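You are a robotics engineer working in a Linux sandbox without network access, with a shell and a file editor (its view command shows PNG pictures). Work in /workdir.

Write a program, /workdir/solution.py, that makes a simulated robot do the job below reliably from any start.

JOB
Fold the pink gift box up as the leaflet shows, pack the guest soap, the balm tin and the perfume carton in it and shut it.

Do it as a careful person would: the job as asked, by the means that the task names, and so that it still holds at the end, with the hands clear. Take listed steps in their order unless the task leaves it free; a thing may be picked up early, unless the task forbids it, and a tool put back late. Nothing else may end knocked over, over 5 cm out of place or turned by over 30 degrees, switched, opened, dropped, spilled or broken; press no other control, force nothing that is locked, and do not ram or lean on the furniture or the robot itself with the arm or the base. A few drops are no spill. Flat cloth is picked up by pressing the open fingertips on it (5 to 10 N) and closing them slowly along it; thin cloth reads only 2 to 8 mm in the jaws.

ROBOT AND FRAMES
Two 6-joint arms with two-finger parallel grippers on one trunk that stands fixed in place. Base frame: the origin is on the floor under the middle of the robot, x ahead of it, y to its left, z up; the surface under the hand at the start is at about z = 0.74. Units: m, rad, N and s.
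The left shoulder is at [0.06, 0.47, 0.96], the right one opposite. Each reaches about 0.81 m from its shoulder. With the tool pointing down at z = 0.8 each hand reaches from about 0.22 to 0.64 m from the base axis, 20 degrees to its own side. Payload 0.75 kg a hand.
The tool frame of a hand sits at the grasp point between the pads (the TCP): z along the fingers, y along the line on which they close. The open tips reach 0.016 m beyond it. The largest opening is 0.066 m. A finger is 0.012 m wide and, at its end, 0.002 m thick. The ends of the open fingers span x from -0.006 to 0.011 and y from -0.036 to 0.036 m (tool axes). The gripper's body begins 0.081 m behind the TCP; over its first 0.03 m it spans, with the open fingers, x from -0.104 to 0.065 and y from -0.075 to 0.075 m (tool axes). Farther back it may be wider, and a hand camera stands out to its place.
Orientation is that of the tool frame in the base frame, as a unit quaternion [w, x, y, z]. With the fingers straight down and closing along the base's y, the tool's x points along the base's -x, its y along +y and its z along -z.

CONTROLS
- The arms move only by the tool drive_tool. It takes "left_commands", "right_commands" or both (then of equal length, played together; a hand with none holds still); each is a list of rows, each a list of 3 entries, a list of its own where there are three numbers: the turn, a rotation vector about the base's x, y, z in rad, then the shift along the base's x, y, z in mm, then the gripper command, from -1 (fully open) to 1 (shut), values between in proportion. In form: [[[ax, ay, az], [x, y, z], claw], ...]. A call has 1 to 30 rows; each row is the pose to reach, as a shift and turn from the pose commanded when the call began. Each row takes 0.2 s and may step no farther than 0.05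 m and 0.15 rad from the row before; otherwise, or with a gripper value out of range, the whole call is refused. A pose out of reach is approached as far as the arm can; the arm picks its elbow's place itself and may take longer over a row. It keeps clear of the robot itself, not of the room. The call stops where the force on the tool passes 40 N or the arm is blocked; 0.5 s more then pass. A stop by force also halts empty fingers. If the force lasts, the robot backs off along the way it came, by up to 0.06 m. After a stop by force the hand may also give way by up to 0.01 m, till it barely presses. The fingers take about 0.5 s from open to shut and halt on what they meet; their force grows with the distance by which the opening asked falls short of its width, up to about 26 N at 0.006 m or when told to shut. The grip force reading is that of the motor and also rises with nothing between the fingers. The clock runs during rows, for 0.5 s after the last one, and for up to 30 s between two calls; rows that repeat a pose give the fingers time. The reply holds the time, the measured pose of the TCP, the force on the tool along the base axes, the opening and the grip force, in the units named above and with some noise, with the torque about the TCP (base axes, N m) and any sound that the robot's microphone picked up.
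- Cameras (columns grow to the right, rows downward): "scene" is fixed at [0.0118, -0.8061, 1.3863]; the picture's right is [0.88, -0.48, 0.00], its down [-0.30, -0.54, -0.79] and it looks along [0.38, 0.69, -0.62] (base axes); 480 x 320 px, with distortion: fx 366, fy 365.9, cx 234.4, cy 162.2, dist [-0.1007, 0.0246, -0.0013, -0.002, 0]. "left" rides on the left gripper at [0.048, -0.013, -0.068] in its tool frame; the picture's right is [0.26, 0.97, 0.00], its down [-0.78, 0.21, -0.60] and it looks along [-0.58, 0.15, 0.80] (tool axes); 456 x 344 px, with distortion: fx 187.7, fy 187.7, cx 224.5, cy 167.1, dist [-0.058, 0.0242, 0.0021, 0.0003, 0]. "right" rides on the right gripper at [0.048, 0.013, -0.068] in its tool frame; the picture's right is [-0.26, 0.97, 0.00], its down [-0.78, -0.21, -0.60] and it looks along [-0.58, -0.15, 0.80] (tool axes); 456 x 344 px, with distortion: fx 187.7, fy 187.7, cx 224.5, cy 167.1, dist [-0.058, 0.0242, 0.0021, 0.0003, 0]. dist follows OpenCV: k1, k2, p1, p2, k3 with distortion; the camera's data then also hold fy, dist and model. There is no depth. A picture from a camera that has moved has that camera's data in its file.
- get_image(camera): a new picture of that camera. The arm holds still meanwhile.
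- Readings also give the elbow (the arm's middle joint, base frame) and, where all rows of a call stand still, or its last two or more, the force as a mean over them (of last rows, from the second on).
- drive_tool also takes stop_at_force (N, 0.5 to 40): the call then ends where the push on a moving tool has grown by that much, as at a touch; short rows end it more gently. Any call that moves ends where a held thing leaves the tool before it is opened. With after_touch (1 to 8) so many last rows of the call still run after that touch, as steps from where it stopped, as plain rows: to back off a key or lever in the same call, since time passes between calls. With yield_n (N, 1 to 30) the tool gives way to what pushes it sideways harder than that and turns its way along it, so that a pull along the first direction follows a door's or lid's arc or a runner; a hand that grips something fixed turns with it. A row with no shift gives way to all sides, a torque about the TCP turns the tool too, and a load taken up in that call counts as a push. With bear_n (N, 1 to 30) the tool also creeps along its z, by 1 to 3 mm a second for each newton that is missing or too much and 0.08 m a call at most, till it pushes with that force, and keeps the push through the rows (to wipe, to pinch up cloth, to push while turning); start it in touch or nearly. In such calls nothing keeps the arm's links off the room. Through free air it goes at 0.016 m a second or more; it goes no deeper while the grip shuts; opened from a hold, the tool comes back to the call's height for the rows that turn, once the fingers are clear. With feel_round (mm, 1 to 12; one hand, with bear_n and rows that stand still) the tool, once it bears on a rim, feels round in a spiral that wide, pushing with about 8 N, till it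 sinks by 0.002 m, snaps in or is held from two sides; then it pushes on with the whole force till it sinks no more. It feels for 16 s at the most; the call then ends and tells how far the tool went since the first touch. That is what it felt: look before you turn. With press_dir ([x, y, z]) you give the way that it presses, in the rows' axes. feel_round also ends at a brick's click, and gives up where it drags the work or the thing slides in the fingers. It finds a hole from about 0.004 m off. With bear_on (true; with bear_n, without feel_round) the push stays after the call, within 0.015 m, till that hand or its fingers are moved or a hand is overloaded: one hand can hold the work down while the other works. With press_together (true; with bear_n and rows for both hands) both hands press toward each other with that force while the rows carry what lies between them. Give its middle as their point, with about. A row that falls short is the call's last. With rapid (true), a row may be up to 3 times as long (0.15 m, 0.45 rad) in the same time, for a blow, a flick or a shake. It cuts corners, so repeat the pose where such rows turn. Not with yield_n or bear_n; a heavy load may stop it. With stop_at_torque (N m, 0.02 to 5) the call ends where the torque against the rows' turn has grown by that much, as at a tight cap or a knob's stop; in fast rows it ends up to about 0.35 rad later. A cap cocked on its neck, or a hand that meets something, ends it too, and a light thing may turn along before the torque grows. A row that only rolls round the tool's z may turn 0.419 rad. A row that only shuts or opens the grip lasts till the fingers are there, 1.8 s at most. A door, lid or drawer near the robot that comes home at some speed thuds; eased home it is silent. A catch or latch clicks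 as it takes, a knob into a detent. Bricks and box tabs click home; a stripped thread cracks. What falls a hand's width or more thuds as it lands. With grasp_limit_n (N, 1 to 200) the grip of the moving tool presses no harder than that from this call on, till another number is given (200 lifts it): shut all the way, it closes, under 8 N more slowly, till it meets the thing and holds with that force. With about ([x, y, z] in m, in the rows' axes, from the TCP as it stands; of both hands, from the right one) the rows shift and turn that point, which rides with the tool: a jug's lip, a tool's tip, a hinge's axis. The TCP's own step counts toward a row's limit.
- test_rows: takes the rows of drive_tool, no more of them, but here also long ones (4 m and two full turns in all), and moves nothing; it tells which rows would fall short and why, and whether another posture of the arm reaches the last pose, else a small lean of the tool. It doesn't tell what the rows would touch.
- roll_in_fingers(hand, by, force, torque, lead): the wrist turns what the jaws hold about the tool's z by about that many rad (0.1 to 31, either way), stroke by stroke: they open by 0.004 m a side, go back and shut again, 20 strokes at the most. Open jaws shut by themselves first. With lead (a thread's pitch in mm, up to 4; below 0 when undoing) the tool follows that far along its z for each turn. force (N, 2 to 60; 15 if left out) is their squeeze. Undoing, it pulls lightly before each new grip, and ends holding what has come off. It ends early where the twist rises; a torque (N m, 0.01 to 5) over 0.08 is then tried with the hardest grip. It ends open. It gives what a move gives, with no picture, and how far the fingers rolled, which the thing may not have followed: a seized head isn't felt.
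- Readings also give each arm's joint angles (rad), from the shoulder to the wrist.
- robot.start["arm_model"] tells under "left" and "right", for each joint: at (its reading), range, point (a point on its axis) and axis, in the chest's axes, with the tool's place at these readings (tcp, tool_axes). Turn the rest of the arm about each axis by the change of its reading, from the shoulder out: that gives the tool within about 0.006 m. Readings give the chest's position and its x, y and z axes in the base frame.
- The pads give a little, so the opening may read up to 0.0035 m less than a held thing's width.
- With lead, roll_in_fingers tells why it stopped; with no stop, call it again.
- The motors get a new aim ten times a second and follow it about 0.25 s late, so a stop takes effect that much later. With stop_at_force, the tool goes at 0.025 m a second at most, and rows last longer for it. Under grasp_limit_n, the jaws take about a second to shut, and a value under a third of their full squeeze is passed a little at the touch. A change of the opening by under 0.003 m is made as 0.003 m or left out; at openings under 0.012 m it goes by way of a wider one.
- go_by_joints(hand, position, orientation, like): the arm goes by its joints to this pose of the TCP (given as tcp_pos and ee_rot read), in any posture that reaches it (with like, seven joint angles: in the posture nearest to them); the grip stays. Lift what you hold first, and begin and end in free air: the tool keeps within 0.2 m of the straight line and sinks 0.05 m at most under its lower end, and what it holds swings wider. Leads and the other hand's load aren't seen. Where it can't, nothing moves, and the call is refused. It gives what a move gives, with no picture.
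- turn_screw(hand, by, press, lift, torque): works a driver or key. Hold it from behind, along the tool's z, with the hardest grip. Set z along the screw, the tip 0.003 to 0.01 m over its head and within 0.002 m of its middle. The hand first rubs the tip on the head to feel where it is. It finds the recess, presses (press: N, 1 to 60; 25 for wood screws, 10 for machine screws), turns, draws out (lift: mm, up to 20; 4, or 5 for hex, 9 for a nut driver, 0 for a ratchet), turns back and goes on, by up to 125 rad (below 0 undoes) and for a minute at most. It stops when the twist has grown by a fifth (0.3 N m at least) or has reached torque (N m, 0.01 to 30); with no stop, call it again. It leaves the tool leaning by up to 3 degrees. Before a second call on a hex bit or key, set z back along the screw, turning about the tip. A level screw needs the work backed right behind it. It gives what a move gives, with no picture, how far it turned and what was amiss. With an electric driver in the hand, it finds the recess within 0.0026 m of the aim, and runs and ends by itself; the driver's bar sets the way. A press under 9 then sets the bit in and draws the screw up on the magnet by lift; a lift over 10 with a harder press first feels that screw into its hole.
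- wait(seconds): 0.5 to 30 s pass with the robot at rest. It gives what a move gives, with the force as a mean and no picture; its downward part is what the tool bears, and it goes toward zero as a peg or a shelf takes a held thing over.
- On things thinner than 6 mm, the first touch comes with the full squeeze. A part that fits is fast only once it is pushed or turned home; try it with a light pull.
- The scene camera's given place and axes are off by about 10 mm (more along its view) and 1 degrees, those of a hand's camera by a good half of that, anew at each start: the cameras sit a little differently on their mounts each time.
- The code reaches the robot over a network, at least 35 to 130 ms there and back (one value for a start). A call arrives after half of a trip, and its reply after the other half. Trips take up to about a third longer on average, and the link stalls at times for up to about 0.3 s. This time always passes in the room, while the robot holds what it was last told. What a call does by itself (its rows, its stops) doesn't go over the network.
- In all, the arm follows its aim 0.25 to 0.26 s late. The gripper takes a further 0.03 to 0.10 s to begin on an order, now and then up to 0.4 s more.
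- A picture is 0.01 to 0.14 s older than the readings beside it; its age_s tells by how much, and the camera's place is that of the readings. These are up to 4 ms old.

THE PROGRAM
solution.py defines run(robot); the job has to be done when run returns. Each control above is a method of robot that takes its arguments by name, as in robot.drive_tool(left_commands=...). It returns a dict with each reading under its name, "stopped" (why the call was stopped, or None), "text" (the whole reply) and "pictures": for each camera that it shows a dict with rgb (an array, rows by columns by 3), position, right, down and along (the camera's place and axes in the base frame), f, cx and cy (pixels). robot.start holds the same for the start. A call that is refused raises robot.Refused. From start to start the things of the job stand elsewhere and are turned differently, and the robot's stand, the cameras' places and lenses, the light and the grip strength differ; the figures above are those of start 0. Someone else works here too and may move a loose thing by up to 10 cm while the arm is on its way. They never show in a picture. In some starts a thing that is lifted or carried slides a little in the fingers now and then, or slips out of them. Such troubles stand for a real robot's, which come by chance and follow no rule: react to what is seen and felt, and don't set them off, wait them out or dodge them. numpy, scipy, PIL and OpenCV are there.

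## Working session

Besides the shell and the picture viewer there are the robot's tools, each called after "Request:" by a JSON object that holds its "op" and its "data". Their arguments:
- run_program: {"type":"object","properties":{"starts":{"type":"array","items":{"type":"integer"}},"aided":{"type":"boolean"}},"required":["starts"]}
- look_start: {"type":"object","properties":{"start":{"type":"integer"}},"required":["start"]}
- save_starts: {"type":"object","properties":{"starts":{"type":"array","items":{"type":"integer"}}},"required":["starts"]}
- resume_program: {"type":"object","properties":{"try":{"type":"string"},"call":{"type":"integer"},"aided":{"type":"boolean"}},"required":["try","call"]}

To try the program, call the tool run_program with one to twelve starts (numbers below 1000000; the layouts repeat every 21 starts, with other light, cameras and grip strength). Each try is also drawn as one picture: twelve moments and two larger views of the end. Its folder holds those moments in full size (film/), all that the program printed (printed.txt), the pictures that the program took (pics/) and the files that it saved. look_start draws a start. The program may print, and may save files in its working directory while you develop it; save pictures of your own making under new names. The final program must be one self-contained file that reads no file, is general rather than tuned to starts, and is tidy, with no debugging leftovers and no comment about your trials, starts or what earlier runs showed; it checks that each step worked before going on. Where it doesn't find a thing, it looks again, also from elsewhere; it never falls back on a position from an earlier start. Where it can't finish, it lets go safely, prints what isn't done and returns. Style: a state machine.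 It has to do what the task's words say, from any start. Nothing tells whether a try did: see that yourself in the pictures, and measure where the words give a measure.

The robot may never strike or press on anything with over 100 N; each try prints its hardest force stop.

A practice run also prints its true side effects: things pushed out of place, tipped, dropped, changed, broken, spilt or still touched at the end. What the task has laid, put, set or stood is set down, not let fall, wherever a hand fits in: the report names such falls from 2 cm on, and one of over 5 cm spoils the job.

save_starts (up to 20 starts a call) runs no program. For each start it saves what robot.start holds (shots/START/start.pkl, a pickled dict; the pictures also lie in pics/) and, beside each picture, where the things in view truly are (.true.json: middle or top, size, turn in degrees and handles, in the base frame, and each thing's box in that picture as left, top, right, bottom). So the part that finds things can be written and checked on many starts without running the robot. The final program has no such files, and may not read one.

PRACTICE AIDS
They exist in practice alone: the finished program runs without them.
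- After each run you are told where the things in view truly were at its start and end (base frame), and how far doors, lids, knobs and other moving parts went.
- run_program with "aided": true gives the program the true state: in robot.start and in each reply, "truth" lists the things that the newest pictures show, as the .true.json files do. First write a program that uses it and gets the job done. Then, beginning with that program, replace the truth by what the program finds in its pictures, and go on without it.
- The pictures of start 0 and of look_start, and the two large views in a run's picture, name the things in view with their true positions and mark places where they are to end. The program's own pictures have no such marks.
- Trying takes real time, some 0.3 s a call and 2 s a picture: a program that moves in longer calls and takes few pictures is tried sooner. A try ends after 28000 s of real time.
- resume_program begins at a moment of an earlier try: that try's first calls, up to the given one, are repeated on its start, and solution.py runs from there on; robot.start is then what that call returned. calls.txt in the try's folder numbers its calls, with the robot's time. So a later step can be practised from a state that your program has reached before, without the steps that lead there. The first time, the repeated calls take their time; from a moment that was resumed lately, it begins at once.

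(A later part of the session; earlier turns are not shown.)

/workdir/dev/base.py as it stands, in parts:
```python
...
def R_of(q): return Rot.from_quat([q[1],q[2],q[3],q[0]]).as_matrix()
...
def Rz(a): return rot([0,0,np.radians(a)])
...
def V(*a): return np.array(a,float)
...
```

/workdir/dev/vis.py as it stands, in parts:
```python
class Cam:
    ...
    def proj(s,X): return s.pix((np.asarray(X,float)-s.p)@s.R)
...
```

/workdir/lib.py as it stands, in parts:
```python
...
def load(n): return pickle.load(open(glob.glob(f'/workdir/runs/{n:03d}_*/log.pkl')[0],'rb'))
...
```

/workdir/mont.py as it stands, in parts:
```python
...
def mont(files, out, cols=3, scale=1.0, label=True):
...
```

```bash
cd /workdir && cat dev/e7.py dev/vis.py lib.py outline.py ba.py hid.py mont.py
```

```text
def main(g,robot):
    setup(g,4); c,B,yaw=g.box()
    P=lambda x,y,z:c+B@V(x,y,z)/1000
    RL=aim(-60,30); tL=V(0.006,0,0.016); w=24
    L=lambda *p,F=(0,0,0):(P(*p)-RL@tL,RL,1,B@F); R=lambda *p,F=(0,0,0):(P(*p)-RR@tR,RR,claw(w),B@F)
    g.go(left=L(-45,0,40)); g.go(left=[L(-45,0,4),L(-45,0,4,F=(0,0,-25))],step=0.008)
    def arc(a,r,f,ft=0):
        u=V(np.cos(np.radians(a)),0,np.sin(np.radians(a)))
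        return R(*(V(86.5,0,0.6)+r*u),F=-f*u+ft*V(-u[2],0,u[0]))
    ang=lambda:g.truth['right side']['now']
    for tilt,f,dn in ((47,10,5),(47,16,8),(25,14,7),(42,6,2)):
        c,B,yaw=g.box(); print('--',tilt,f)
        RR=aim(yaw+180,tilt,90); tR=V(0,(w/2000+0.001)*np.sign(-RR[2,1]),0.016)
        g.go(right=R(134,0,30))
        g.go(right=[R(132,0,1),R(132,0,0.6,F=(0,0,-dn))],step=0.008); g.show('down','right',tip=tR)
        g.go(right=[R(128,0,0.6,F=(-f,0,-dn))],step=0.008); g.show('push','right',tip=tR); g.pic('right')
        if ang()>10: break
        g.go(right=[arc(a,41,f) for a in (0,10,20)],step=0.003); g.show('a20','right',tip=tR)
        g.go(right=[arc(a,41,f) for a in (25,30)],step=0.003); g.show('a30','right',tip=tR)
        if ang()>10: g.go(right=arc(30,50,0))
    for amax,wt in ((60,0),(60,20),(60,0),(120,0),(120,20),(150,0),(170,0)):
        way=[]
        for a in range(20,amax+1,10):
            RR=aim(yaw+180,max(42-a*0.3,10),90); way.append(arc(a,28,0,3))
        g.go(right=way,step=0.008); g.show('to%d'%amax,'right',tip=tR)
        if wt: g.note(robot.wait(seconds=wt),'wait')
        RR=aim(yaw+180,42,90)
        g.go(right=[x[:3] for x in way[::-1]]+[R(120,0,5)],step=0.015); g.show('off')
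    g.pic('right'); g.pic('left'); g.pic('scene')
class Cam:
    def __init__(s,d):
        s.rgb=d['rgb']; s.p=np.array(d['position'],float)
        u,_,vt=np.linalg.svd(np.array([d['right'],d['down'],d['along']],float).T); s.R=u@vt
        s.f=V(d['f'],d.get('fy',d['f'])); s.c=V(d['cx'],d['cy']); s.k=np.array(d.get('dist',np.zeros(5)),float)
        s.h,s.w=s.rgb.shape[:2]
    def pix(s,Xc):
        z=np.maximum(Xc[...,2],1e-4); x=Xc[...,0]/z; y=Xc[...,1]/z; r2=np.minimum(x*x+y*y,4.)
        k1,k2,p1,p2,k3=s.k; m=1+r2*(k1+r2*(k2+r2*k3))
        return np.stack([x*m+2*p1*x*y+p2*(r2+2*x*x),y*m+p1*(r2+2*y*y)+2*p2*x*y],-1)*s.f+s.c
    def proj(s,X): return s.pix((np.asarray(X,float)-s.p)@s.R)
    def ray(s,uv):
        K=np.array([[s.f[0],0,s.c[0]],[0,s.f[1],s.c[1]],[0,0,1]])
        n=cv2.undistortPointsIter(np.asarray(uv,float).reshape(-1,1,2),K,s.k,None,None,(3,30,1e-9)).reshape(-1,2)
        return np.c_[n,np.ones(len(n))]@s.R.T
    def hit(s,uv,z):
        d=s.ray(uv); return s.p+d*((z-s.p[2])/d[:,2])[:,None]
for f in ('base','vis'): exec(open(f'/workdir/dev/{f}.py').read())
from mont import mont
import glob, json
def load(n): return pickle.load(open(glob.glob(f'/workdir/runs/{n:03d}_*/log.pkl')[0],'rb'))
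def rect(cam,c,B,z=0.7426,res=3,ext=(-140,140,-160,250)):
    xs=np.arange(ext[0],ext[1],1/res); ys=np.arange(ext[3],ext[2],-1/res)
    X,Y=np.meshgrid(xs,ys); P=np.stack([X/1000,Y/1000,0*X],-1)@B.T+V(c[0],c[1],z)
    uv=cam.proj(P).astype(np.float32)
    return cv2.remap(cam.rgb[...,::-1].copy(),uv[...,0],uv[...,1],cv2.INTER_CUBIC)
from lib import *
from scipy.optimize import least_squares
from scipy.ndimage import map_coordinates, gaussian_filter
from scipy.sparse import lil_matrix
# right half, counter-clockwise from the tab side
H=np.array([(31,-143),(33,-146),(63,-146),(65,-143),(82,-143),(82,-97.8),(86.5,-97.8),(86.5,-56.5),(89,-53.5),(89,-105),(117,-105),(126,-88),(126,-53.5),(128,-53.5),(128,53.5),(126,53.5),(126,84),(117,100),(89,100),(89,53.5),(86.5,56.5),(86.5,97.5),(82,97.5),(82,102),(97,109),(108,122),(116,143),(116,183),(82,195),(82,200.7),(76,200.7),(66,232.5)],float)
S=np.array([(30,-50),(30,-46),(65,-46),(65,-50)],float)
T=2.6
def segs(H,S):
    m=V(-1,1); P=np.vstack([H,(H*m)[::-1]]); out=[(P[i],P[(i+1)%len(P)]) for i in range(len(P))]
    for Q in (S,(S*m)[::-1]): out+=[(Q[i],Q[(i+1)%4]) for i in range(4)]
    return np.array(out)
def samples(sp=3.):
    E=segs(H,S); I=[];U=[]
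    for i,(a,b) in enumerate(E):
        l=np.linalg.norm(b-a)
        if l<2.9: continue
        n=max(1,int((l-2)/sp)); 
        for k in range(n): I.append(i);U.append((1+(l-2)*(k+.5)/n)/l)
    return np.array(I),np.array(U)
def pts(E,I,U):
    a=E[I,0];b=E[I,1]; X=a+(b-a)*U[:,None]; t=(b-a)/np.linalg.norm(b-a,axis=1)[:,None]
    return np.c_[X,np.full(len(X),T)]/1000,np.c_[t,0*U]
def measure(cam,R,p,E,I,U,rng):
    X,t=pts(E,I,U); Xc=(X-p)@R; u=cam.pix(Xc); u2=cam.pix((X+t*1e-3-p)@R); d=u2-u; d/=np.linalg.norm(d,axis=1)[:,None]+1e-9
    n3=np.c_[t[:,1],-t[:,0],0*U]; u3=cam.pix((X+n3*1e-3-p)@R)-u; n=np.c_[d[:,1],-d[:,0]]; n*=np.sign((n*u3).sum(1))[:,None]
    s=np.arange(-rng-2,rng+2.01,0.5); Q=u[:,None]+s[None,:,None]*n[:,None]
    ok=(Xc[:,2]>0.02)&(Q[...,0].min(1)>1)&(Q[...,1].min(1)>1)&(Q[...,0].max(1)<cam.w-2)&(Q[...,1].max(1)<cam.h-2)
    pr=map_coordinates(cam.ch,[Q[...,1],Q[...,0]],order=1,mode='nearest'); br=map_coordinates(cam.br,[Q[...,1],Q[...,0]],order=1,mode='nearest')
    gr=pr[:,:-2]-pr[:,2:]; k=np.argmax(gr[:,2:-2],1)+2; ar=np.arange(len(k))
    g0,g1,g2=gr[ar,k-1],gr[ar,k],gr[ar,k+1]; off=s[k+1]+0.5*np.clip(0.5*(g0-g2)/(g0-2*g1+g2-1e-9),-1,1)
    facing=((p-X)*n3).sum(1)>0
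    ok&=(g1>5)&((np.median(br[:,-3:],axis=1)>50))&(pr[:,:3].mean(1)>25)&(np.abs(off)<rng)
    return ok,u+off[:,None]*n,n,facing
def prep(d):
    cam=Cam(d); f=cam.rgb.astype(float); cam.ch=gaussian_filter(f[...,0]-0.5*f[...,1]-0.2*f[...,2],0.6); cam.br=f.max(2); return cam
def fitpose(cam,R,p,E,ranges=(25,16,10,6,4,3,2,2)):
    I,U=samples()
    for rng in ranges:
        ok,q,n,fc=measure(cam,R,p,E,I,U,rng); X,_=pts(E,I,U); X=X[ok];q=q[ok];n=n[ok]
        if ok.sum()<30: return None
        f=lambda v:np.r_[((cam.pix((X-p-v[3:])@(rot(v[:3])@R))-q)*n).sum(1),v[:3]*rng*4,v[3:]*rng*20]
        r=least_squares(f,np.zeros(6),loss='cauchy',f_scale=rng/4,x_scale=[1,1,1,.2,.2,.2]); R=rot(r.x[:3])@R;p=p+r.x[3:]
    e=r.fun[:-6]; return R,p,(np.abs(e)<0.7).sum(),len(e),np.median(np.abs(e))
if __name__=='__main__':
    c=V(0.335,-0.02,0.74);B=Rz(-82)
    views=[]
    for run in (5,6):
        L=load(run)
        for l in L[:(99 if run==5 else 24)]:
            for h,d in l['r']['pictures'].items():
                cam=prep(d); R=B.T@cam.R;p=B.T@(cam.p-c)
                o=fitpose(cam,R,p,segs(H,S))
                if o is None: print(h,'none'); continue
                print(run,h,o[2:],np.degrees(rvec(B@o[0]@R.T@B.T)),B@(o[1]-p)*1000)
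                if o[2]>80 and o[2]>0.4*o[3]: views.append([cam,o[0],o[1],h,l])
    pickle.dump([(v[1],v[2],v[3],v[4]) for v in views],open('views.pkl','wb'))
    ims=[]
    for cam,R,p,h,l in views:
        cam.R=R;cam.p=p; im=rect(cam,V(0,0,0),np.eye(3),T/1000,res=3); ims.append(im.astype(float))
    A=np.array(ims); W=(A.max(3)>60)*np.array([1/np.linalg.norm(v[2])**3 for v in views])[:,None,None]
    M=((A*W[...,None]).sum(0)/(W.sum(0)[...,None]+1e-9)).astype(np.uint8).copy()
    for a,b in segs(H,S): 
        if a[0]>0: cv2.circle(M,(int((a[0]+140)*3),int((250-a[1])*3)),2,(0,255,0),-1)
    cv2.imwrite('view/a.png',M)
from outline import *
import outline
ix=[0,1,3,4,5,6]
TR={4:(0.335,-0.02,-81.7),13:(0.314,-0.008,-85),7:(0.358,-0.003,-103)}
views=[]
for st in TR:
    L=pickle.load(open(f'runs/010_start{st}/log.pkl','rb')); c=V(*TR[st][:2],0.74);B=Rz(TR[st][2]); last=None; dR={};dp={}
    for l in L[1:]:
        if l['what']!='pic': prev=last; last=l; continue
        for h,d in l['r']['pictures'].items():
            cam=prep(d); R=B.T@cam.R;p=B.T@(cam.p-c); best=None
            for R1,p1 in [(R,p)]+([(np.mean(dR[h],0),p)] if 0 else [])+([(R@rot(np.median(dR[h],0)),p)] if h in dR else []):
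                o=fitpose(cam,R1,p1,segs(H,S))
                if o is not None and (best is None or o[2]>best[2]): best=o
            o=best
            if o is not None and o[2]>80 and o[2]>0.55*o[3]:
                dR.setdefault(h,[]).append(rvec(R.T@o[0])); views.append(dict(cam=cam,R=o[0],p=o[1],h=h,st=st,c=c,B=B,go=last,prev=prev))
print(len(views))
# alternate: per-view pose, then per-vertex offsets
for it in range(4):
    E=segs(outline.H,outline.S); I,U=samples(2.); obs=[]
    for v in views:
        o=fitpose(v['cam'],v['R'],v['p'],E,(2,2))
        if o is None: continue
        v['R'],v['p']=o[:2]; v['q']=o[2:]
        ok,q,n,fc=measure(v['cam'],v['R'],v['p'],E,I,U,3); obs.append((v,I[ok],U[ok],q[ok],n[ok],fc[ok]))
    x0=np.r_[outline.H.ravel(),outline.S.ravel(),0,0,0]
    def res(x):
        E=segs(x[:64].reshape(-1,2),x[64:72].reshape(-1,2)); out=[]
        for v,I,U,q,n,fc in obs:
            X,_=pts(E,I,U); X[:,2]+=np.where(fc,x[72],0)/1000
            out.append(((v['cam'].pix((X-v['p'])@v['R'])-q)*n).sum(1)+np.where(fc,x[73],x[74]*0))
        return np.r_[np.concatenate(out),(x-x0)*0.5,(x[[26,28,63]]-[128,128,232.5])*100]
    r=least_squares(res,x0,loss='cauchy',f_scale=0.5,max_nfev=8)
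    outline.H[:]=r.x[:64].reshape(-1,2); outline.S[:]=r.x[64:72].reshape(-1,2)
    print(it,np.median(np.abs(r.fun)),r.x[72:])
print(np.round(outline.H,1).tolist(),np.round(outline.S,1).tolist())
for v in views: v['cam'].ch=v['cam'].br=None; v['cam']=None
pickle.dump(views,open('views.pkl','wb'))
from lib import *
from scipy.optimize import least_squares
np.set_printoptions(precision=1,suppress=True,linewidth=200)
ix=[0,1,3,4,5,6]
views=pickle.load(open('views.pkl','rb'))
MOUNT={}
for st in (4,13,7):
    L0=pickle.load(open(f'shots/{st}/start.pkl','rb'))
    for h in('right','left'):
        K=Kin(L0['arm_model'][h],V(0,0,0.96)); d=L0['pictures'][h]; cam=Cam(d); Rt=R_of(L0[h+'_ee_rot']); mR=Rt.T@cam.R; mp=Rt.T@(cam.p-L0[h+'_tcp_pos'])
        vs=[v for v in views if v['st']==st and v['h']==h]; D=[]
        for v in vs:
            q=np.array(v['go']['r'][h+'_joint angles'])[ix]; qp=np.array(v['prev']['r'][h+'_joint angles'])[ix]
            p,R,J,P=K.fk(q); r=lambda X,j: np.cross(X-P[j],V(0,0,-1))@J[3:,j]
            com=p+R@V(-0.008,0,-0.13)
            G=V(0,r(P[2],1)*0.6+r(P[4],1)*0.8+r(com,1),r(P[4],2)*0.8+r(com,2),r(com,3),r(com,4),r(com,5))
            D.append((q,np.sign(q-qp),G,v['B']@v['R'],v['B']@v['p']+v['c']))
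        def res(x,mode):
            out=[]
            for q,s,G,Rc,pc in D:
                dq=x[:6].copy()
                if mode&1: dq+=x[12:18]*s
                if mode&2: dq+=x[18:24]*np.tanh(G/0.004)+x[24:30]*G*5
                p,R,_,_=K.fk(q+dq); Rm=R@rot(x[6:9])@mR; pm=p+R@(mp+x[9:12])
                tip=lambda R_,p_:p_+R_@mR.T@(V(0,0,0.016)-mp)
                out.append(np.r_[np.degrees(rvec(Rc@Rm.T))*2,(tip(Rc,pc)-tip(Rm,pm))*1000])
            return np.r_[np.ravel(out),x*10]
        print(st,h,len(D),'raw rms',np.sqrt((res(np.zeros(30),0)[:-30].reshape(-1,6)**2).mean(0)))
        for mode in (0,1,2,3):
            r=least_squares(res,np.zeros(30),args=(mode,),loss='soft_l1',x_scale=0.01); e=r.fun[:-30].reshape(-1,6)
            print('  ',mode,'mad',np.median(np.abs(e),0)*1.48,'off',np.degrees(r.x[:6]),'mount',np.degrees(r.x[6:9]),r.x[9:12]*1000,*( ['dir',np.degrees(r.x[12:18])] if mode==3 else []),*(['grav',np.degrees(r.x[18:24]),np.degrees(r.x[24:30])] if mode==3 else []))
import sys, cv2, numpy as np
def mont(files, out, cols=3, scale=1.0, label=True):
    ims=[]
    for f in files:
        im=cv2.imread(f) if isinstance(f,str) else f
        if scale!=1: im=cv2.resize(im,None,fx=scale,fy=scale,interpolation=cv2.INTER_CUBIC if scale>1 else cv2.INTER_AREA)
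        if label and isinstance(f,str):
            cv2.putText(im,f[-28:],(3,12),cv2.FONT_HERSHEY_SIMPLEX,0.4,(0,255,255),1)
        ims.append(im)
    h=max(i.shape[0] for i in ims); w=max(i.shape[1] for i in ims)
    rows=(len(ims)+cols-1)//cols
    M=np.zeros((rows*h,cols*w,3),np.uint8)
    for k,i in enumerate(ims):
        r,c=divmod(k,cols); M[r*h:r*h+i.shape[0],c*w:c*w+i.shape[1]]=i
    cv2.imwrite(out,M)
if __name__=='__main__':
    mont(sys.argv[4:],sys.argv[1],int(sys.argv[2]),float(sys.argv[3]))
```

View /workdir/start0/pics/000_scene.png

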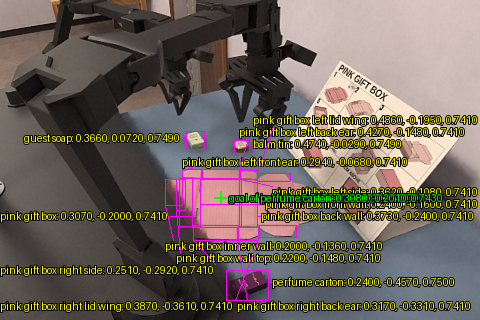

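```bash
cd /workdir && ls view pics | head -80; ls runs/014_start4 runs/014_start4/film; cat shots/4/pics/*scene*.true.json | head -c 6000
```

```text
pics:

view:
a.png
b.png
c.png
runs/014_start4:
calls.txt
film
film.png
log.pkl
pics
printed.txt
solution.py

runs/014_start4/film:
00_0s.png
01_4s.png
02_10s.png
03_22s.png
04_28s.png
05_52s.png
06_58s.png
07_65s.png
08_88s.png
09_103s.png
10_107s.png
11_107s.png
{"time_s": 0.0, "things": [{"name": "pink gift box", "centre": [0.335, -0.02, 0.741], "size": [0.173, 0.113, 0.003], "yaw": -82.0, "tilt": 0, "foot_top_z": [0.74, 0.743], "box": [190, 168, 269, 233]}, {"name": "guest soap", "centre": [0.371, 0.145, 0.749], "size": [0.042, 0.066, 0.019], "yaw": 83.0, "tilt": 0, "foot_top_z": [0.74, 0.759], "box": [154, 188, 173, 215]}, {"name": "pink gift box inside", "top": [0.337, -0.02, 0.743], "size": [0.146, 0.076], "yaw": -82.0}, {"name": "balm tin", "centre": [0.466, 0.21, 0.749], "size": [0.044, 0.044, 0.019], "yaw": -129.0, "tilt": 0, "foot_top_z": [0.74, 0.759], "box": [125, 166, 143, 183]}, {"name": "perfume carton", "centre": [0.295, -0.228, 0.75], "size": [0.034, 0.078, 0.02], "yaw": -50.0, "tilt": 0, "foot_top_z": [0.74, 0.76], "box": [294, 178, 328, 207]}, {"name": "pink gift box right side", "centre": [0.351, -0.126, 0.741], "moves": "turns", "axis": [-0.99, -0.15, 0.0], "pivot": [0.348, -0.106, 0.741], "now": 0.0, "shut_open": [90.0, 0.0], "box": [251, 164, 283, 205]}, {"name": "pink gift box right back ear", "centre": [0.427, -0.114, 0.741], "handles": [[0.443, -0.108, 0.741]], "moves": "turns", "axis": [0.15, -0.99, 0.0], "pivot": [0.404, -0.119, 0.741], "now": 0.0, "shut_open": [90.0, 0.0], "box": [245, 151, 264, 169]}, {"name": "pink gift box right front ear", "centre": [0.273, -0.137, 0.741], "handles": [[0.253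, -0.136, 0.741]], "moves": "turns", "axis": [-0.15, 0.99, 0.0], "pivot": [0.299, -0.134, 0.741], "now": -0.0, "shut_open": [90.0, 0.0], "box": [270, 198, 288, 222]}, {"name": "pink gift box right lid wing", "centre": [0.5, -0.093, 0.741], "handles": [[0.51, -0.102, 0.741]], "moves": "turns", "axis": [-0.99, -0.15, 0.0], "pivot": [0.495, -0.079, 0.741], "now": 0.0, "shut_open": [90.0, 0.0], "box": [229, 128, 248, 154]}, {"name": "pink gift box back wall", "centre": [0.412, -0.009, 0.741], "moves": "turns", "axis": [0.15, -0.99, 0.0], "pivot": [0.391, -0.012, 0.741], "now": -0.0, "shut_open": [90.0, 0.0], "box": [185, 156, 250, 193]}, {"name": "pink gift box front wall", "centre": [0.259, -0.031, 0.741], "moves": "turns", "axis": [-0.15, 0.99, 0.0], "pivot": [0.279, -0.028, 0.741], "now": -0.0, "shut_open": [90.0, 0.0], "box": [206, 205, 277, 247]}, {"name": "pink gift box left back ear", "centre": [0.395, 0.097, 0.741], "handles": [[0.413, 0.091, 0.741]], "moves": "turns", "axis": [0.15, -0.99, 0.0], "pivot": [0.372, 0.094, 0.741], "now": 0.0, "shut_open": [90.0, 0.0], "box": [173, 179, 189, 199]}, {"name": "pink gift box lid", "centre": [0.483, 0.002, 0.741], "moves": "turns", "axis": [0.15, -0.99, 0.0], "pivot": [0.432, -0.006, 0.741], "now": -0.0, "shut_open": [90.0, 0.0], "box": [173, 126, 243, 179]}, {"name": "pink gift box wall top", "centre": [0.235, -0.035, 0.741], "moves": "turns", "axis": [-0.15, 0.99, 0.0], "pivot": [0.239, -0.034, 0.741], "now": -0.0, "shut_open": [90.0, 0.0], "box": [213, 220, 276, 249]}, {"name": "pink gift box left side", "centre": [0.32, 0.086, 0.741], "moves": "turns", "axis": [0.99, 0.15, 0.0], "pivot": [0.323, 0.066, 0.741], "now": 0.0, "shut_open": [90.0, 0.0], "box": [176, 194, 205, 238]}, {"name": "pink gift box inner wall", "centre":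 [0.212, -0.038, 0.741], "handles": [[0.2, -0.04, 0.741]], "moves": "turns", "axis": [-0.15, 0.99, 0.0], "pivot": [0.232, -0.035, 0.741], "now": 0.0, "shut_open": [90.0, 0.0], "box": [214, 223, 282, 259]}]}
```

```bash
cd /workdir
cat > lay.py <<'E'
from outline import *
ims=[]
for st in range(21):
    L0=pickle.load(open(f'shots/{st}/start.pkl','rb')); cam=Cam(L0['pictures']['scene'])
    xs=np.arange(0.85,0.05,-0.003); ys=np.arange(0.55,-0.6,-0.003); Y,X=np.meshgrid(ys,xs)
    uv=cam.proj(np.stack([X,Y,0*X+0.742],-1)).astype(np.float32); im=cv2.remap(cam.rgb[...,::-1].copy(),uv[...,0],uv[...,1],cv2.INTER_LINEAR)
    T={}
    for f in glob.glob(f'shots/{st}/pics/*.true.json'):
        for t in json.load(open(f))['things']: T[t['name']]=t
    px=lambda P:np.c_[(0.55-P[:,1])/0.003,(0.85-P[:,0])/0.003].astype(np.int32)
    b=T['pink gift box']; P=np.vstack([H,(H*V(-1,1))[::-1]])/1000@Rz(b['yaw'])[:2,:2].T+b['centre'][:2]; cv2.polylines(im,[px(P)],True,(0,0,255),1)
    for n in('guest soap','balm tin','perfume carton'):
        if n in T:
            t=T[n]; P=np.array([(1,1),(1,-1),(-1,-1),(-1,1)])*np.array(t['size'][:2])/2@Rz(t['yaw'])[:2,:2].T+t['centre'][:2]; cv2.polylines(im,[px(P)],True,(0,255,0),1)
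    for s in(1,-1): cv2.circle(im,tuple(px(np.array([[0.06,0.47*s]]))[0].tolist()),200,(0,255,255),1)
    cv2.putText(im,f"{st} {b['centre'][0]:.2f},{b['centre'][1]:.2f} {b['yaw']:.0f}",(3,14),0,0.5,(0,255,255),2); ims.append(im)
    print(st,[n for n in T if 'pink' not in n])
mont(ims,'view/a.png',5)
E
python3 lay.py | sort -k2 | uniq -f1 -c
```

```text
      1 6 ['guest soap', 'balm tin', 'perfume carton', 'gift box leaflet']
     20 0 ['guest soap', 'balm tin', 'perfume carton']
```

View /workdir/view/a.png

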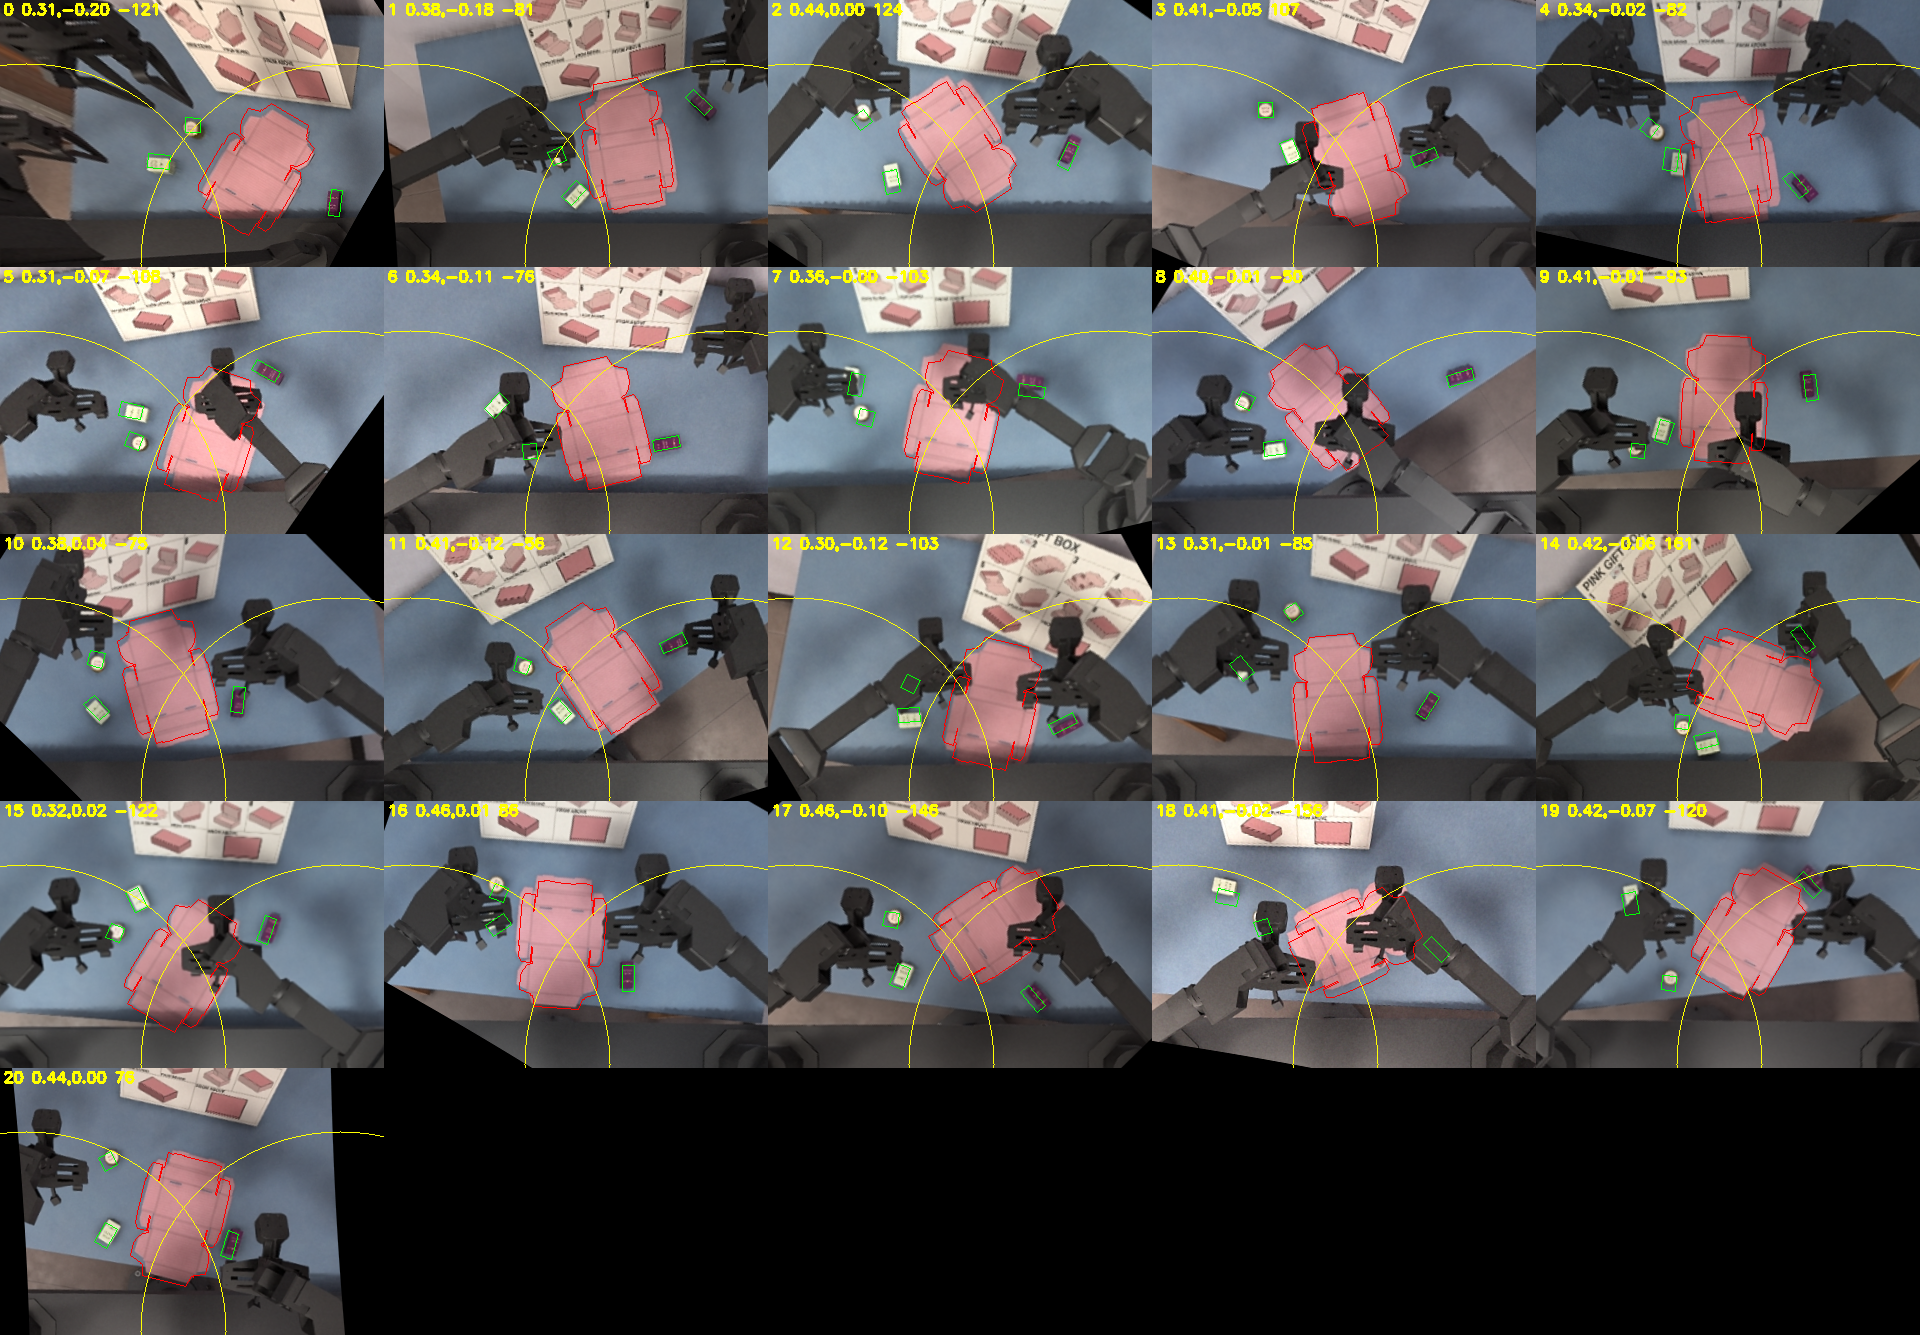

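```bash
cd /workdir && cat > t.py <<'E'
from lib import *
ims=[]
for st in (0,3,6,9,13,16):
    L0=pickle.load(open(f'shots/{st}/start.pkl','rb')); cam=Cam(L0['pictures']['scene']); print(st,cam.p)
    xs=np.arange(0.4,-0.2,-0.002); ys=np.arange(0.6,-0.6,-0.002); Y,X=np.meshgrid(ys,xs)
    uv=cam.proj(np.stack([X,Y,0*X+0.88],-1)).astype(np.float32); im=cv2.remap((255*(cam.rgb[...,::-1]/255)**0.6).astype(np.uint8),uv[...,0],uv[...,1],cv2.INTER_LINEAR)
    for x in (0,0.1,0.2): cv2.line(im,(280,int((0.4-x)/0.002)),(320,int((0.4-x)/0.002)),(0,255,255),1)
    ims.append(im)
mont(ims,'view/a.png',2)
for f in glob.glob('shots/6/pics/*.true.json'):
    for t in json.load(open(f))['things']:
        if 'leaf' in t['name']: print(t)
L0=pickle.load(open(f'shots/4/start.pkl','rb')); print(L0['arm_model']['right'])
E
python3 t.py
```

```text
0 [ 0.0118 -0.8061  1.3863]
3 [0.1737 0.0905 2.0886]
6 [ 0.2012 -0.063   1.7229]
9 [ 0.2757 -0.1014  1.751 ]
13 [0.0734 0.0235 1.7053]
16 [0.1573 0.1132 1.6989]
{'name': 'gift box leaflet', 'centre': [0.705, -0.141, 0.873], 'size': [0.42, 0.193, 0.265], 'yaw': -94.0, 'tilt': 0, 'foot_top_z': [0.74, 1.005], 'box': [205, -12, 372, 97]}
{'name': 'gift box leaflet', 'centre': [0.705, -0.141, 0.873], 'size': [0.42, 0.193, 0.265], 'yaw': -94.0, 'tilt': 0, 'foot_top_z': [0.74, 1.005], 'box': [249, 99, 469, 354]}
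{'name': 'gift box leaflet', 'centre': [0.705, -0.141, 0.873], 'size': [0.42, 0.193, 0.265], 'yaw': -94.0, 'tilt': 0, 'foot_top_z': [0.74, 1.005], 'box': [-16, 181, 193, 330]}
{'at': [0.76794, 0.35517, 0.0, 1.3837, -0.00227, 1.4186, 0.7648], 'range': [[-3.05433, 3.05433], [-1.81514, 1.22173], [0.0, 0.0], [0.03491, 3.10669], [-3.05433, 3.05433], [-1.8326, 2.19911], [-3.05433, 3.05433]], 'point': [[0.06, -0.47, -0.0481], [0.06, -0.47, 0.0], [0.06, -0.47, 0.0], [0.1752, -0.3587, 0.2606], [0.3171, -0.2218, 0.2271], [0.388, -0.1533, 0.2103], [0.387, -0.1546, 0.1056]], 'axis': [[0.0, 0.0, 1.0], [-0.6946, 0.7194, 0.0], [0.0, 0.0, 0.0], [-0.6946, 0.7194, 0.0], [0.7092, 0.6848, -0.1674], [-0.6949, 0.7191, -0.0022], [-0.01, -0.0127, -0.9999]], 'slides': [False, False, False, False, False, False, False], 'tcp': [0.3861, -0.1558, 0.0106], 'tool_axes': [[-1.0, -0.0026, 0.0092], [-0.0027, 0.9999, -0.0127], [-0.0092, -0.0127, -0.9999]]}
```

View /workdir/view/a.png

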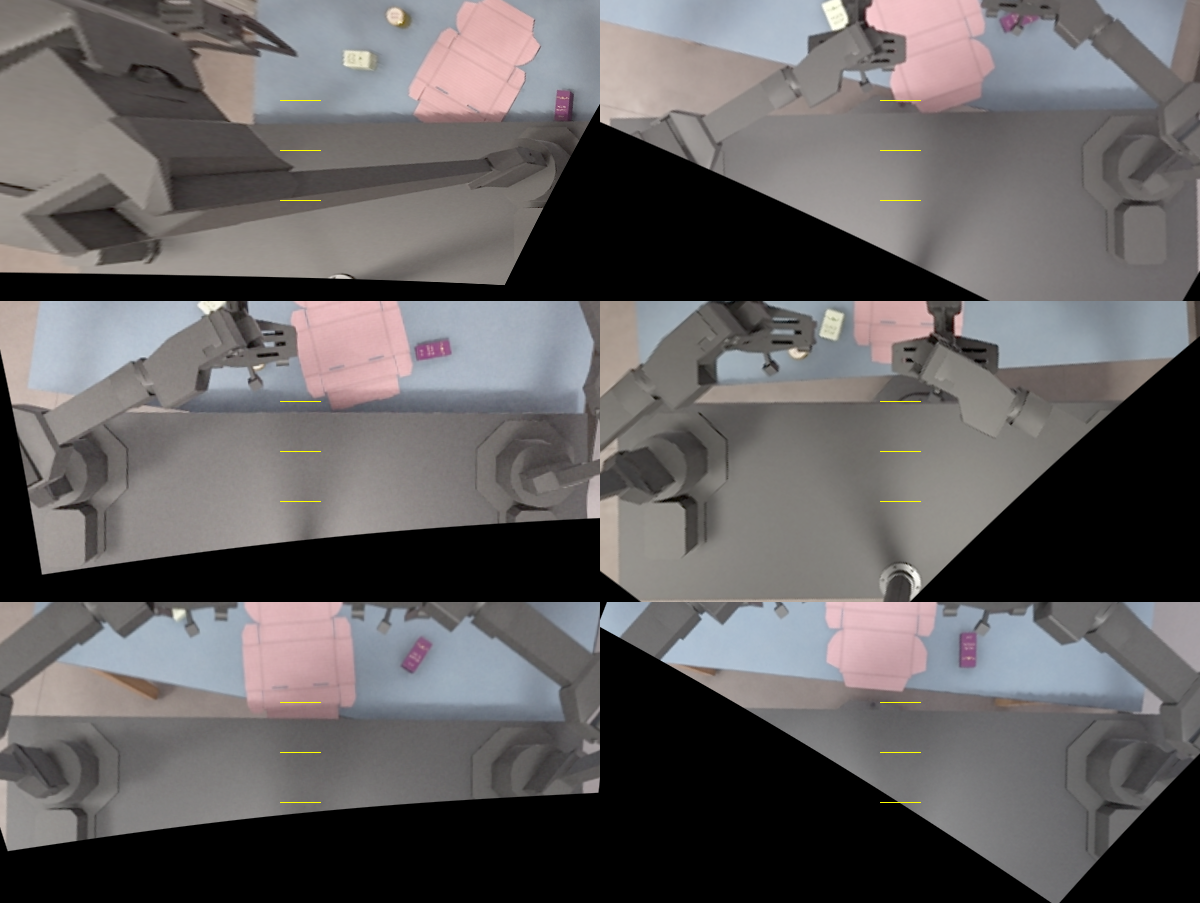

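View /workdir/runs/014_start4/film.png

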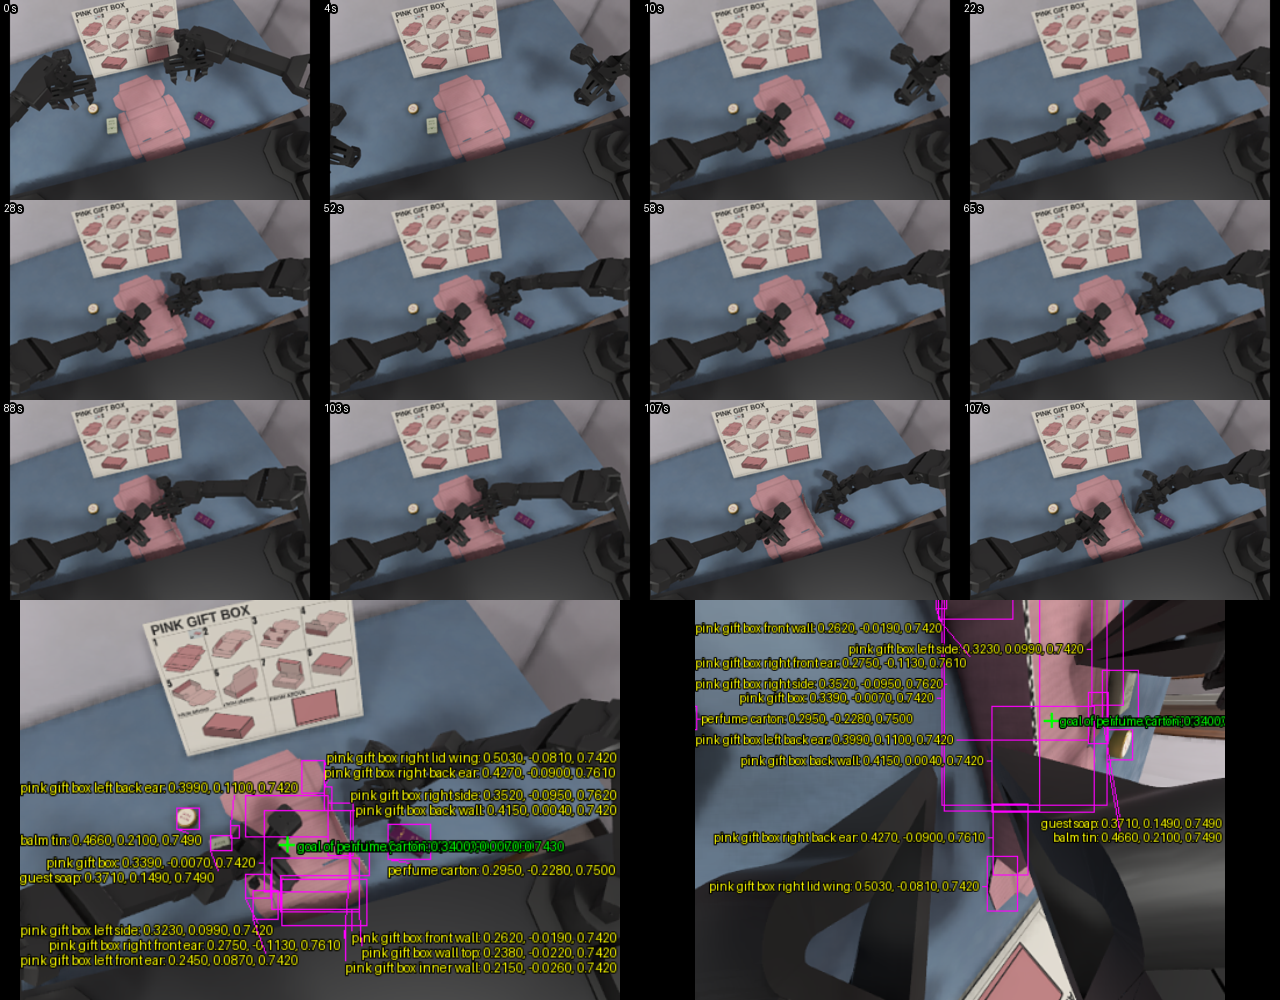

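```bash
cd /workdir && tail -32 runs/014_start4/printed.txt | cut -c1-220; python3 - <<'E'
from lib import *
L=load(14)
for l in L[-12:]:
    print(l['what'],l['r'].get('clock'),{n:t['now'] for n,t in l['truth'].items() if 'now' in t and abs(t['now'])>1}, [t['name'] for t in l['r'].get('truth',[])].count('pink gift box right side'))
E
```

```text
-- 47 10
down    r tip[132.6 1.7 1.0] err[0.6 1.7 0.4] F[2.2 -0.5 13.2] w23.1 | (336,-20,1) -82 t0 
push    r tip[127.5 1.5 2.0] err[-0.5 1.5 1.4] F[16.1 -4.5 9.8] w24.6 | (336,-20,1) -82 t0 
a20     r tip[126.0 0.7 12.7] err[0.8 -0.3 -1.9] F[8.3 8.0 -7.4] w25.0 | (335,-20,1) -82 t0 RS=14
a30     r tip[124.5 0.2 17.2] err[2.3 -0.8 -3.9] F[7.9 8.3 -7.1] w25.0 | (335,-20,1) -82 t0 RS=21
-- 47 16
down    r tip[132.7 0.1 0.8] err[0.7 0.1 0.2] F[2.2 -0.5 16.6] w22.7 | (335,-20,1) -82 t0 RS=4
push    r tip[99.1 -21.3 3.9] err[-28.9 -21.3 3.3] F[3.6 -0.6 -2.8] w24.6 | (335,-20,1) -82 t0 RS=33
to60    r tip[100.7 -3.2 21.5] err[0.2 -3.2 -3.3] F[6.7 -5.3 0.5] w24.6 | (335,-20,1) -82 t0 RS=61
off     | (335,-20,1) -82 t0 RS=28
to60    r tip[100.4 2.3 25.0] err[-0.1 2.3 0.1] F[7.0 -6.0 -1.1] w24.6 | (335,-20,1) -82 t0 RS=65
off     | (335,-20,1) -82 t0 RS=37
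to60    r tip[98.7 -0.1 25.3] err[-1.8 -0.1 0.4] F[7.9 -6.7 1.9] w24.6 | (335,-20,1) -82 t0 RS=68
off     | (335,-20,1) -82 t0 RS=37
to120   r tip[73.7 0.4 24.5] err[1.2 0.4 -0.4] F[9.3 -5.6 3.0] w24.6 | (335,-20,1) -82 t0 RS=124
off     | (335,-20,1) -82 t0 RS=51
to120   r tip[73.5 -0.9 24.4] err[1.0 -0.9 -0.5] F[10.3 -5.9 2.7] w24.6 | (335,-20,1) -82 t0 RS=124
off     | (335,-20,1) -82 t0 RS=53
to150   r tip[65.1 -1.3 19.9] err[2.8 -1.3 5.3] F[14.7 -11.5 17.7] w25.2 | (335,-20,1) -82 t0 RBE=-15 RFE=-15 RS=143
off     | (335,-20,1) -82 t0 RBE=-6 RFE=-6 RS=52
  !! stopped in row 17 (right hand): the force on the tool passed its limit at 40 N (the readings are from after the stop); the commanded pose is now the measured one []
to170   r tip[63.6 -4.3 17.5] err[0.0 0.0 0.0] F[0.8 -0.6 6.1] w24.6 | (336,-19,1) -81 t0 RBE=-35 RFE=-35 RS=148
off     | (339,-7,2) -82 t0 RBE=-14 RFE=-14 RS=83
go 61.3 {'right side': 124.1} 1
go 64.5 {'right side': 51.1} 1
go 67.5 {'right side': 124.3} 1
wait 88.1 {'right side': 124.7} 1
go 91.3 {'right side': 53.1} 1
go 94.9 {'right side': 142.9, 'right back ear': -15.2, 'right front ear': -15.2} 1
go 98.7 {'right side': 52.0, 'right back ear': -6.5, 'right front ear': -5.9} 1
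go 102.8 {'right side': 148.3, 'right back ear': -35.4, 'right front ear': -35.4} 1
go 107.0 {'right side': 83.1, 'right back ear': -14.5, 'right front ear': -14.5} 1
pic None {'right side': 83.1, 'right back ear': -14.5, 'right front ear': -14.5} 1
pic None {'right side': 83.1, 'right back ear': -14.5, 'right front ear': -14.5} 1
pic None {'right side': 83.1, 'right back ear': -14.5, 'right front ear': -14.5} 1
```

```bash
cd /workdir
cat > t.py <<'E'
from lib import *
ims=[]
for st,h in ((13,'right'),(7,'left')):
  L0=pickle.load(open(f'shots/{st}/start.pkl','rb')); cam=Cam(L0['pictures'][h]); Rt=R_of(L0[h+'_ee_rot']); p=np.array(L0[h+'_tcp_pos'])
  g=(255*(cam.rgb[...,::-1]/255)**0.5).astype(np.uint8)
  ims.append(g)
  for y in (-0.033,0.033):
    xs=np.arange(-40,40,0.2); zs=np.arange(-60,25,0.25); X,Z=np.meshgrid(xs,zs)
    uv=cam.proj(np.stack([X/1000,0*X+y,Z/1000],-1)@Rt.T+p).astype(np.float32); im=cv2.remap(g,uv[...,0],uv[...,1],cv2.INTER_LINEAR)
    for x in range(-40,40,10):
        for z in range(-60,25,10): cv2.circle(im,(int((x+40)*5),int((z+60)*4)),3 if x==z==0 else 1,(0,255,255),-1)
    ims.append(im)
mont(ims,'view/a.png',3)
E
python3 t.py
```

```text
(no output)
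```

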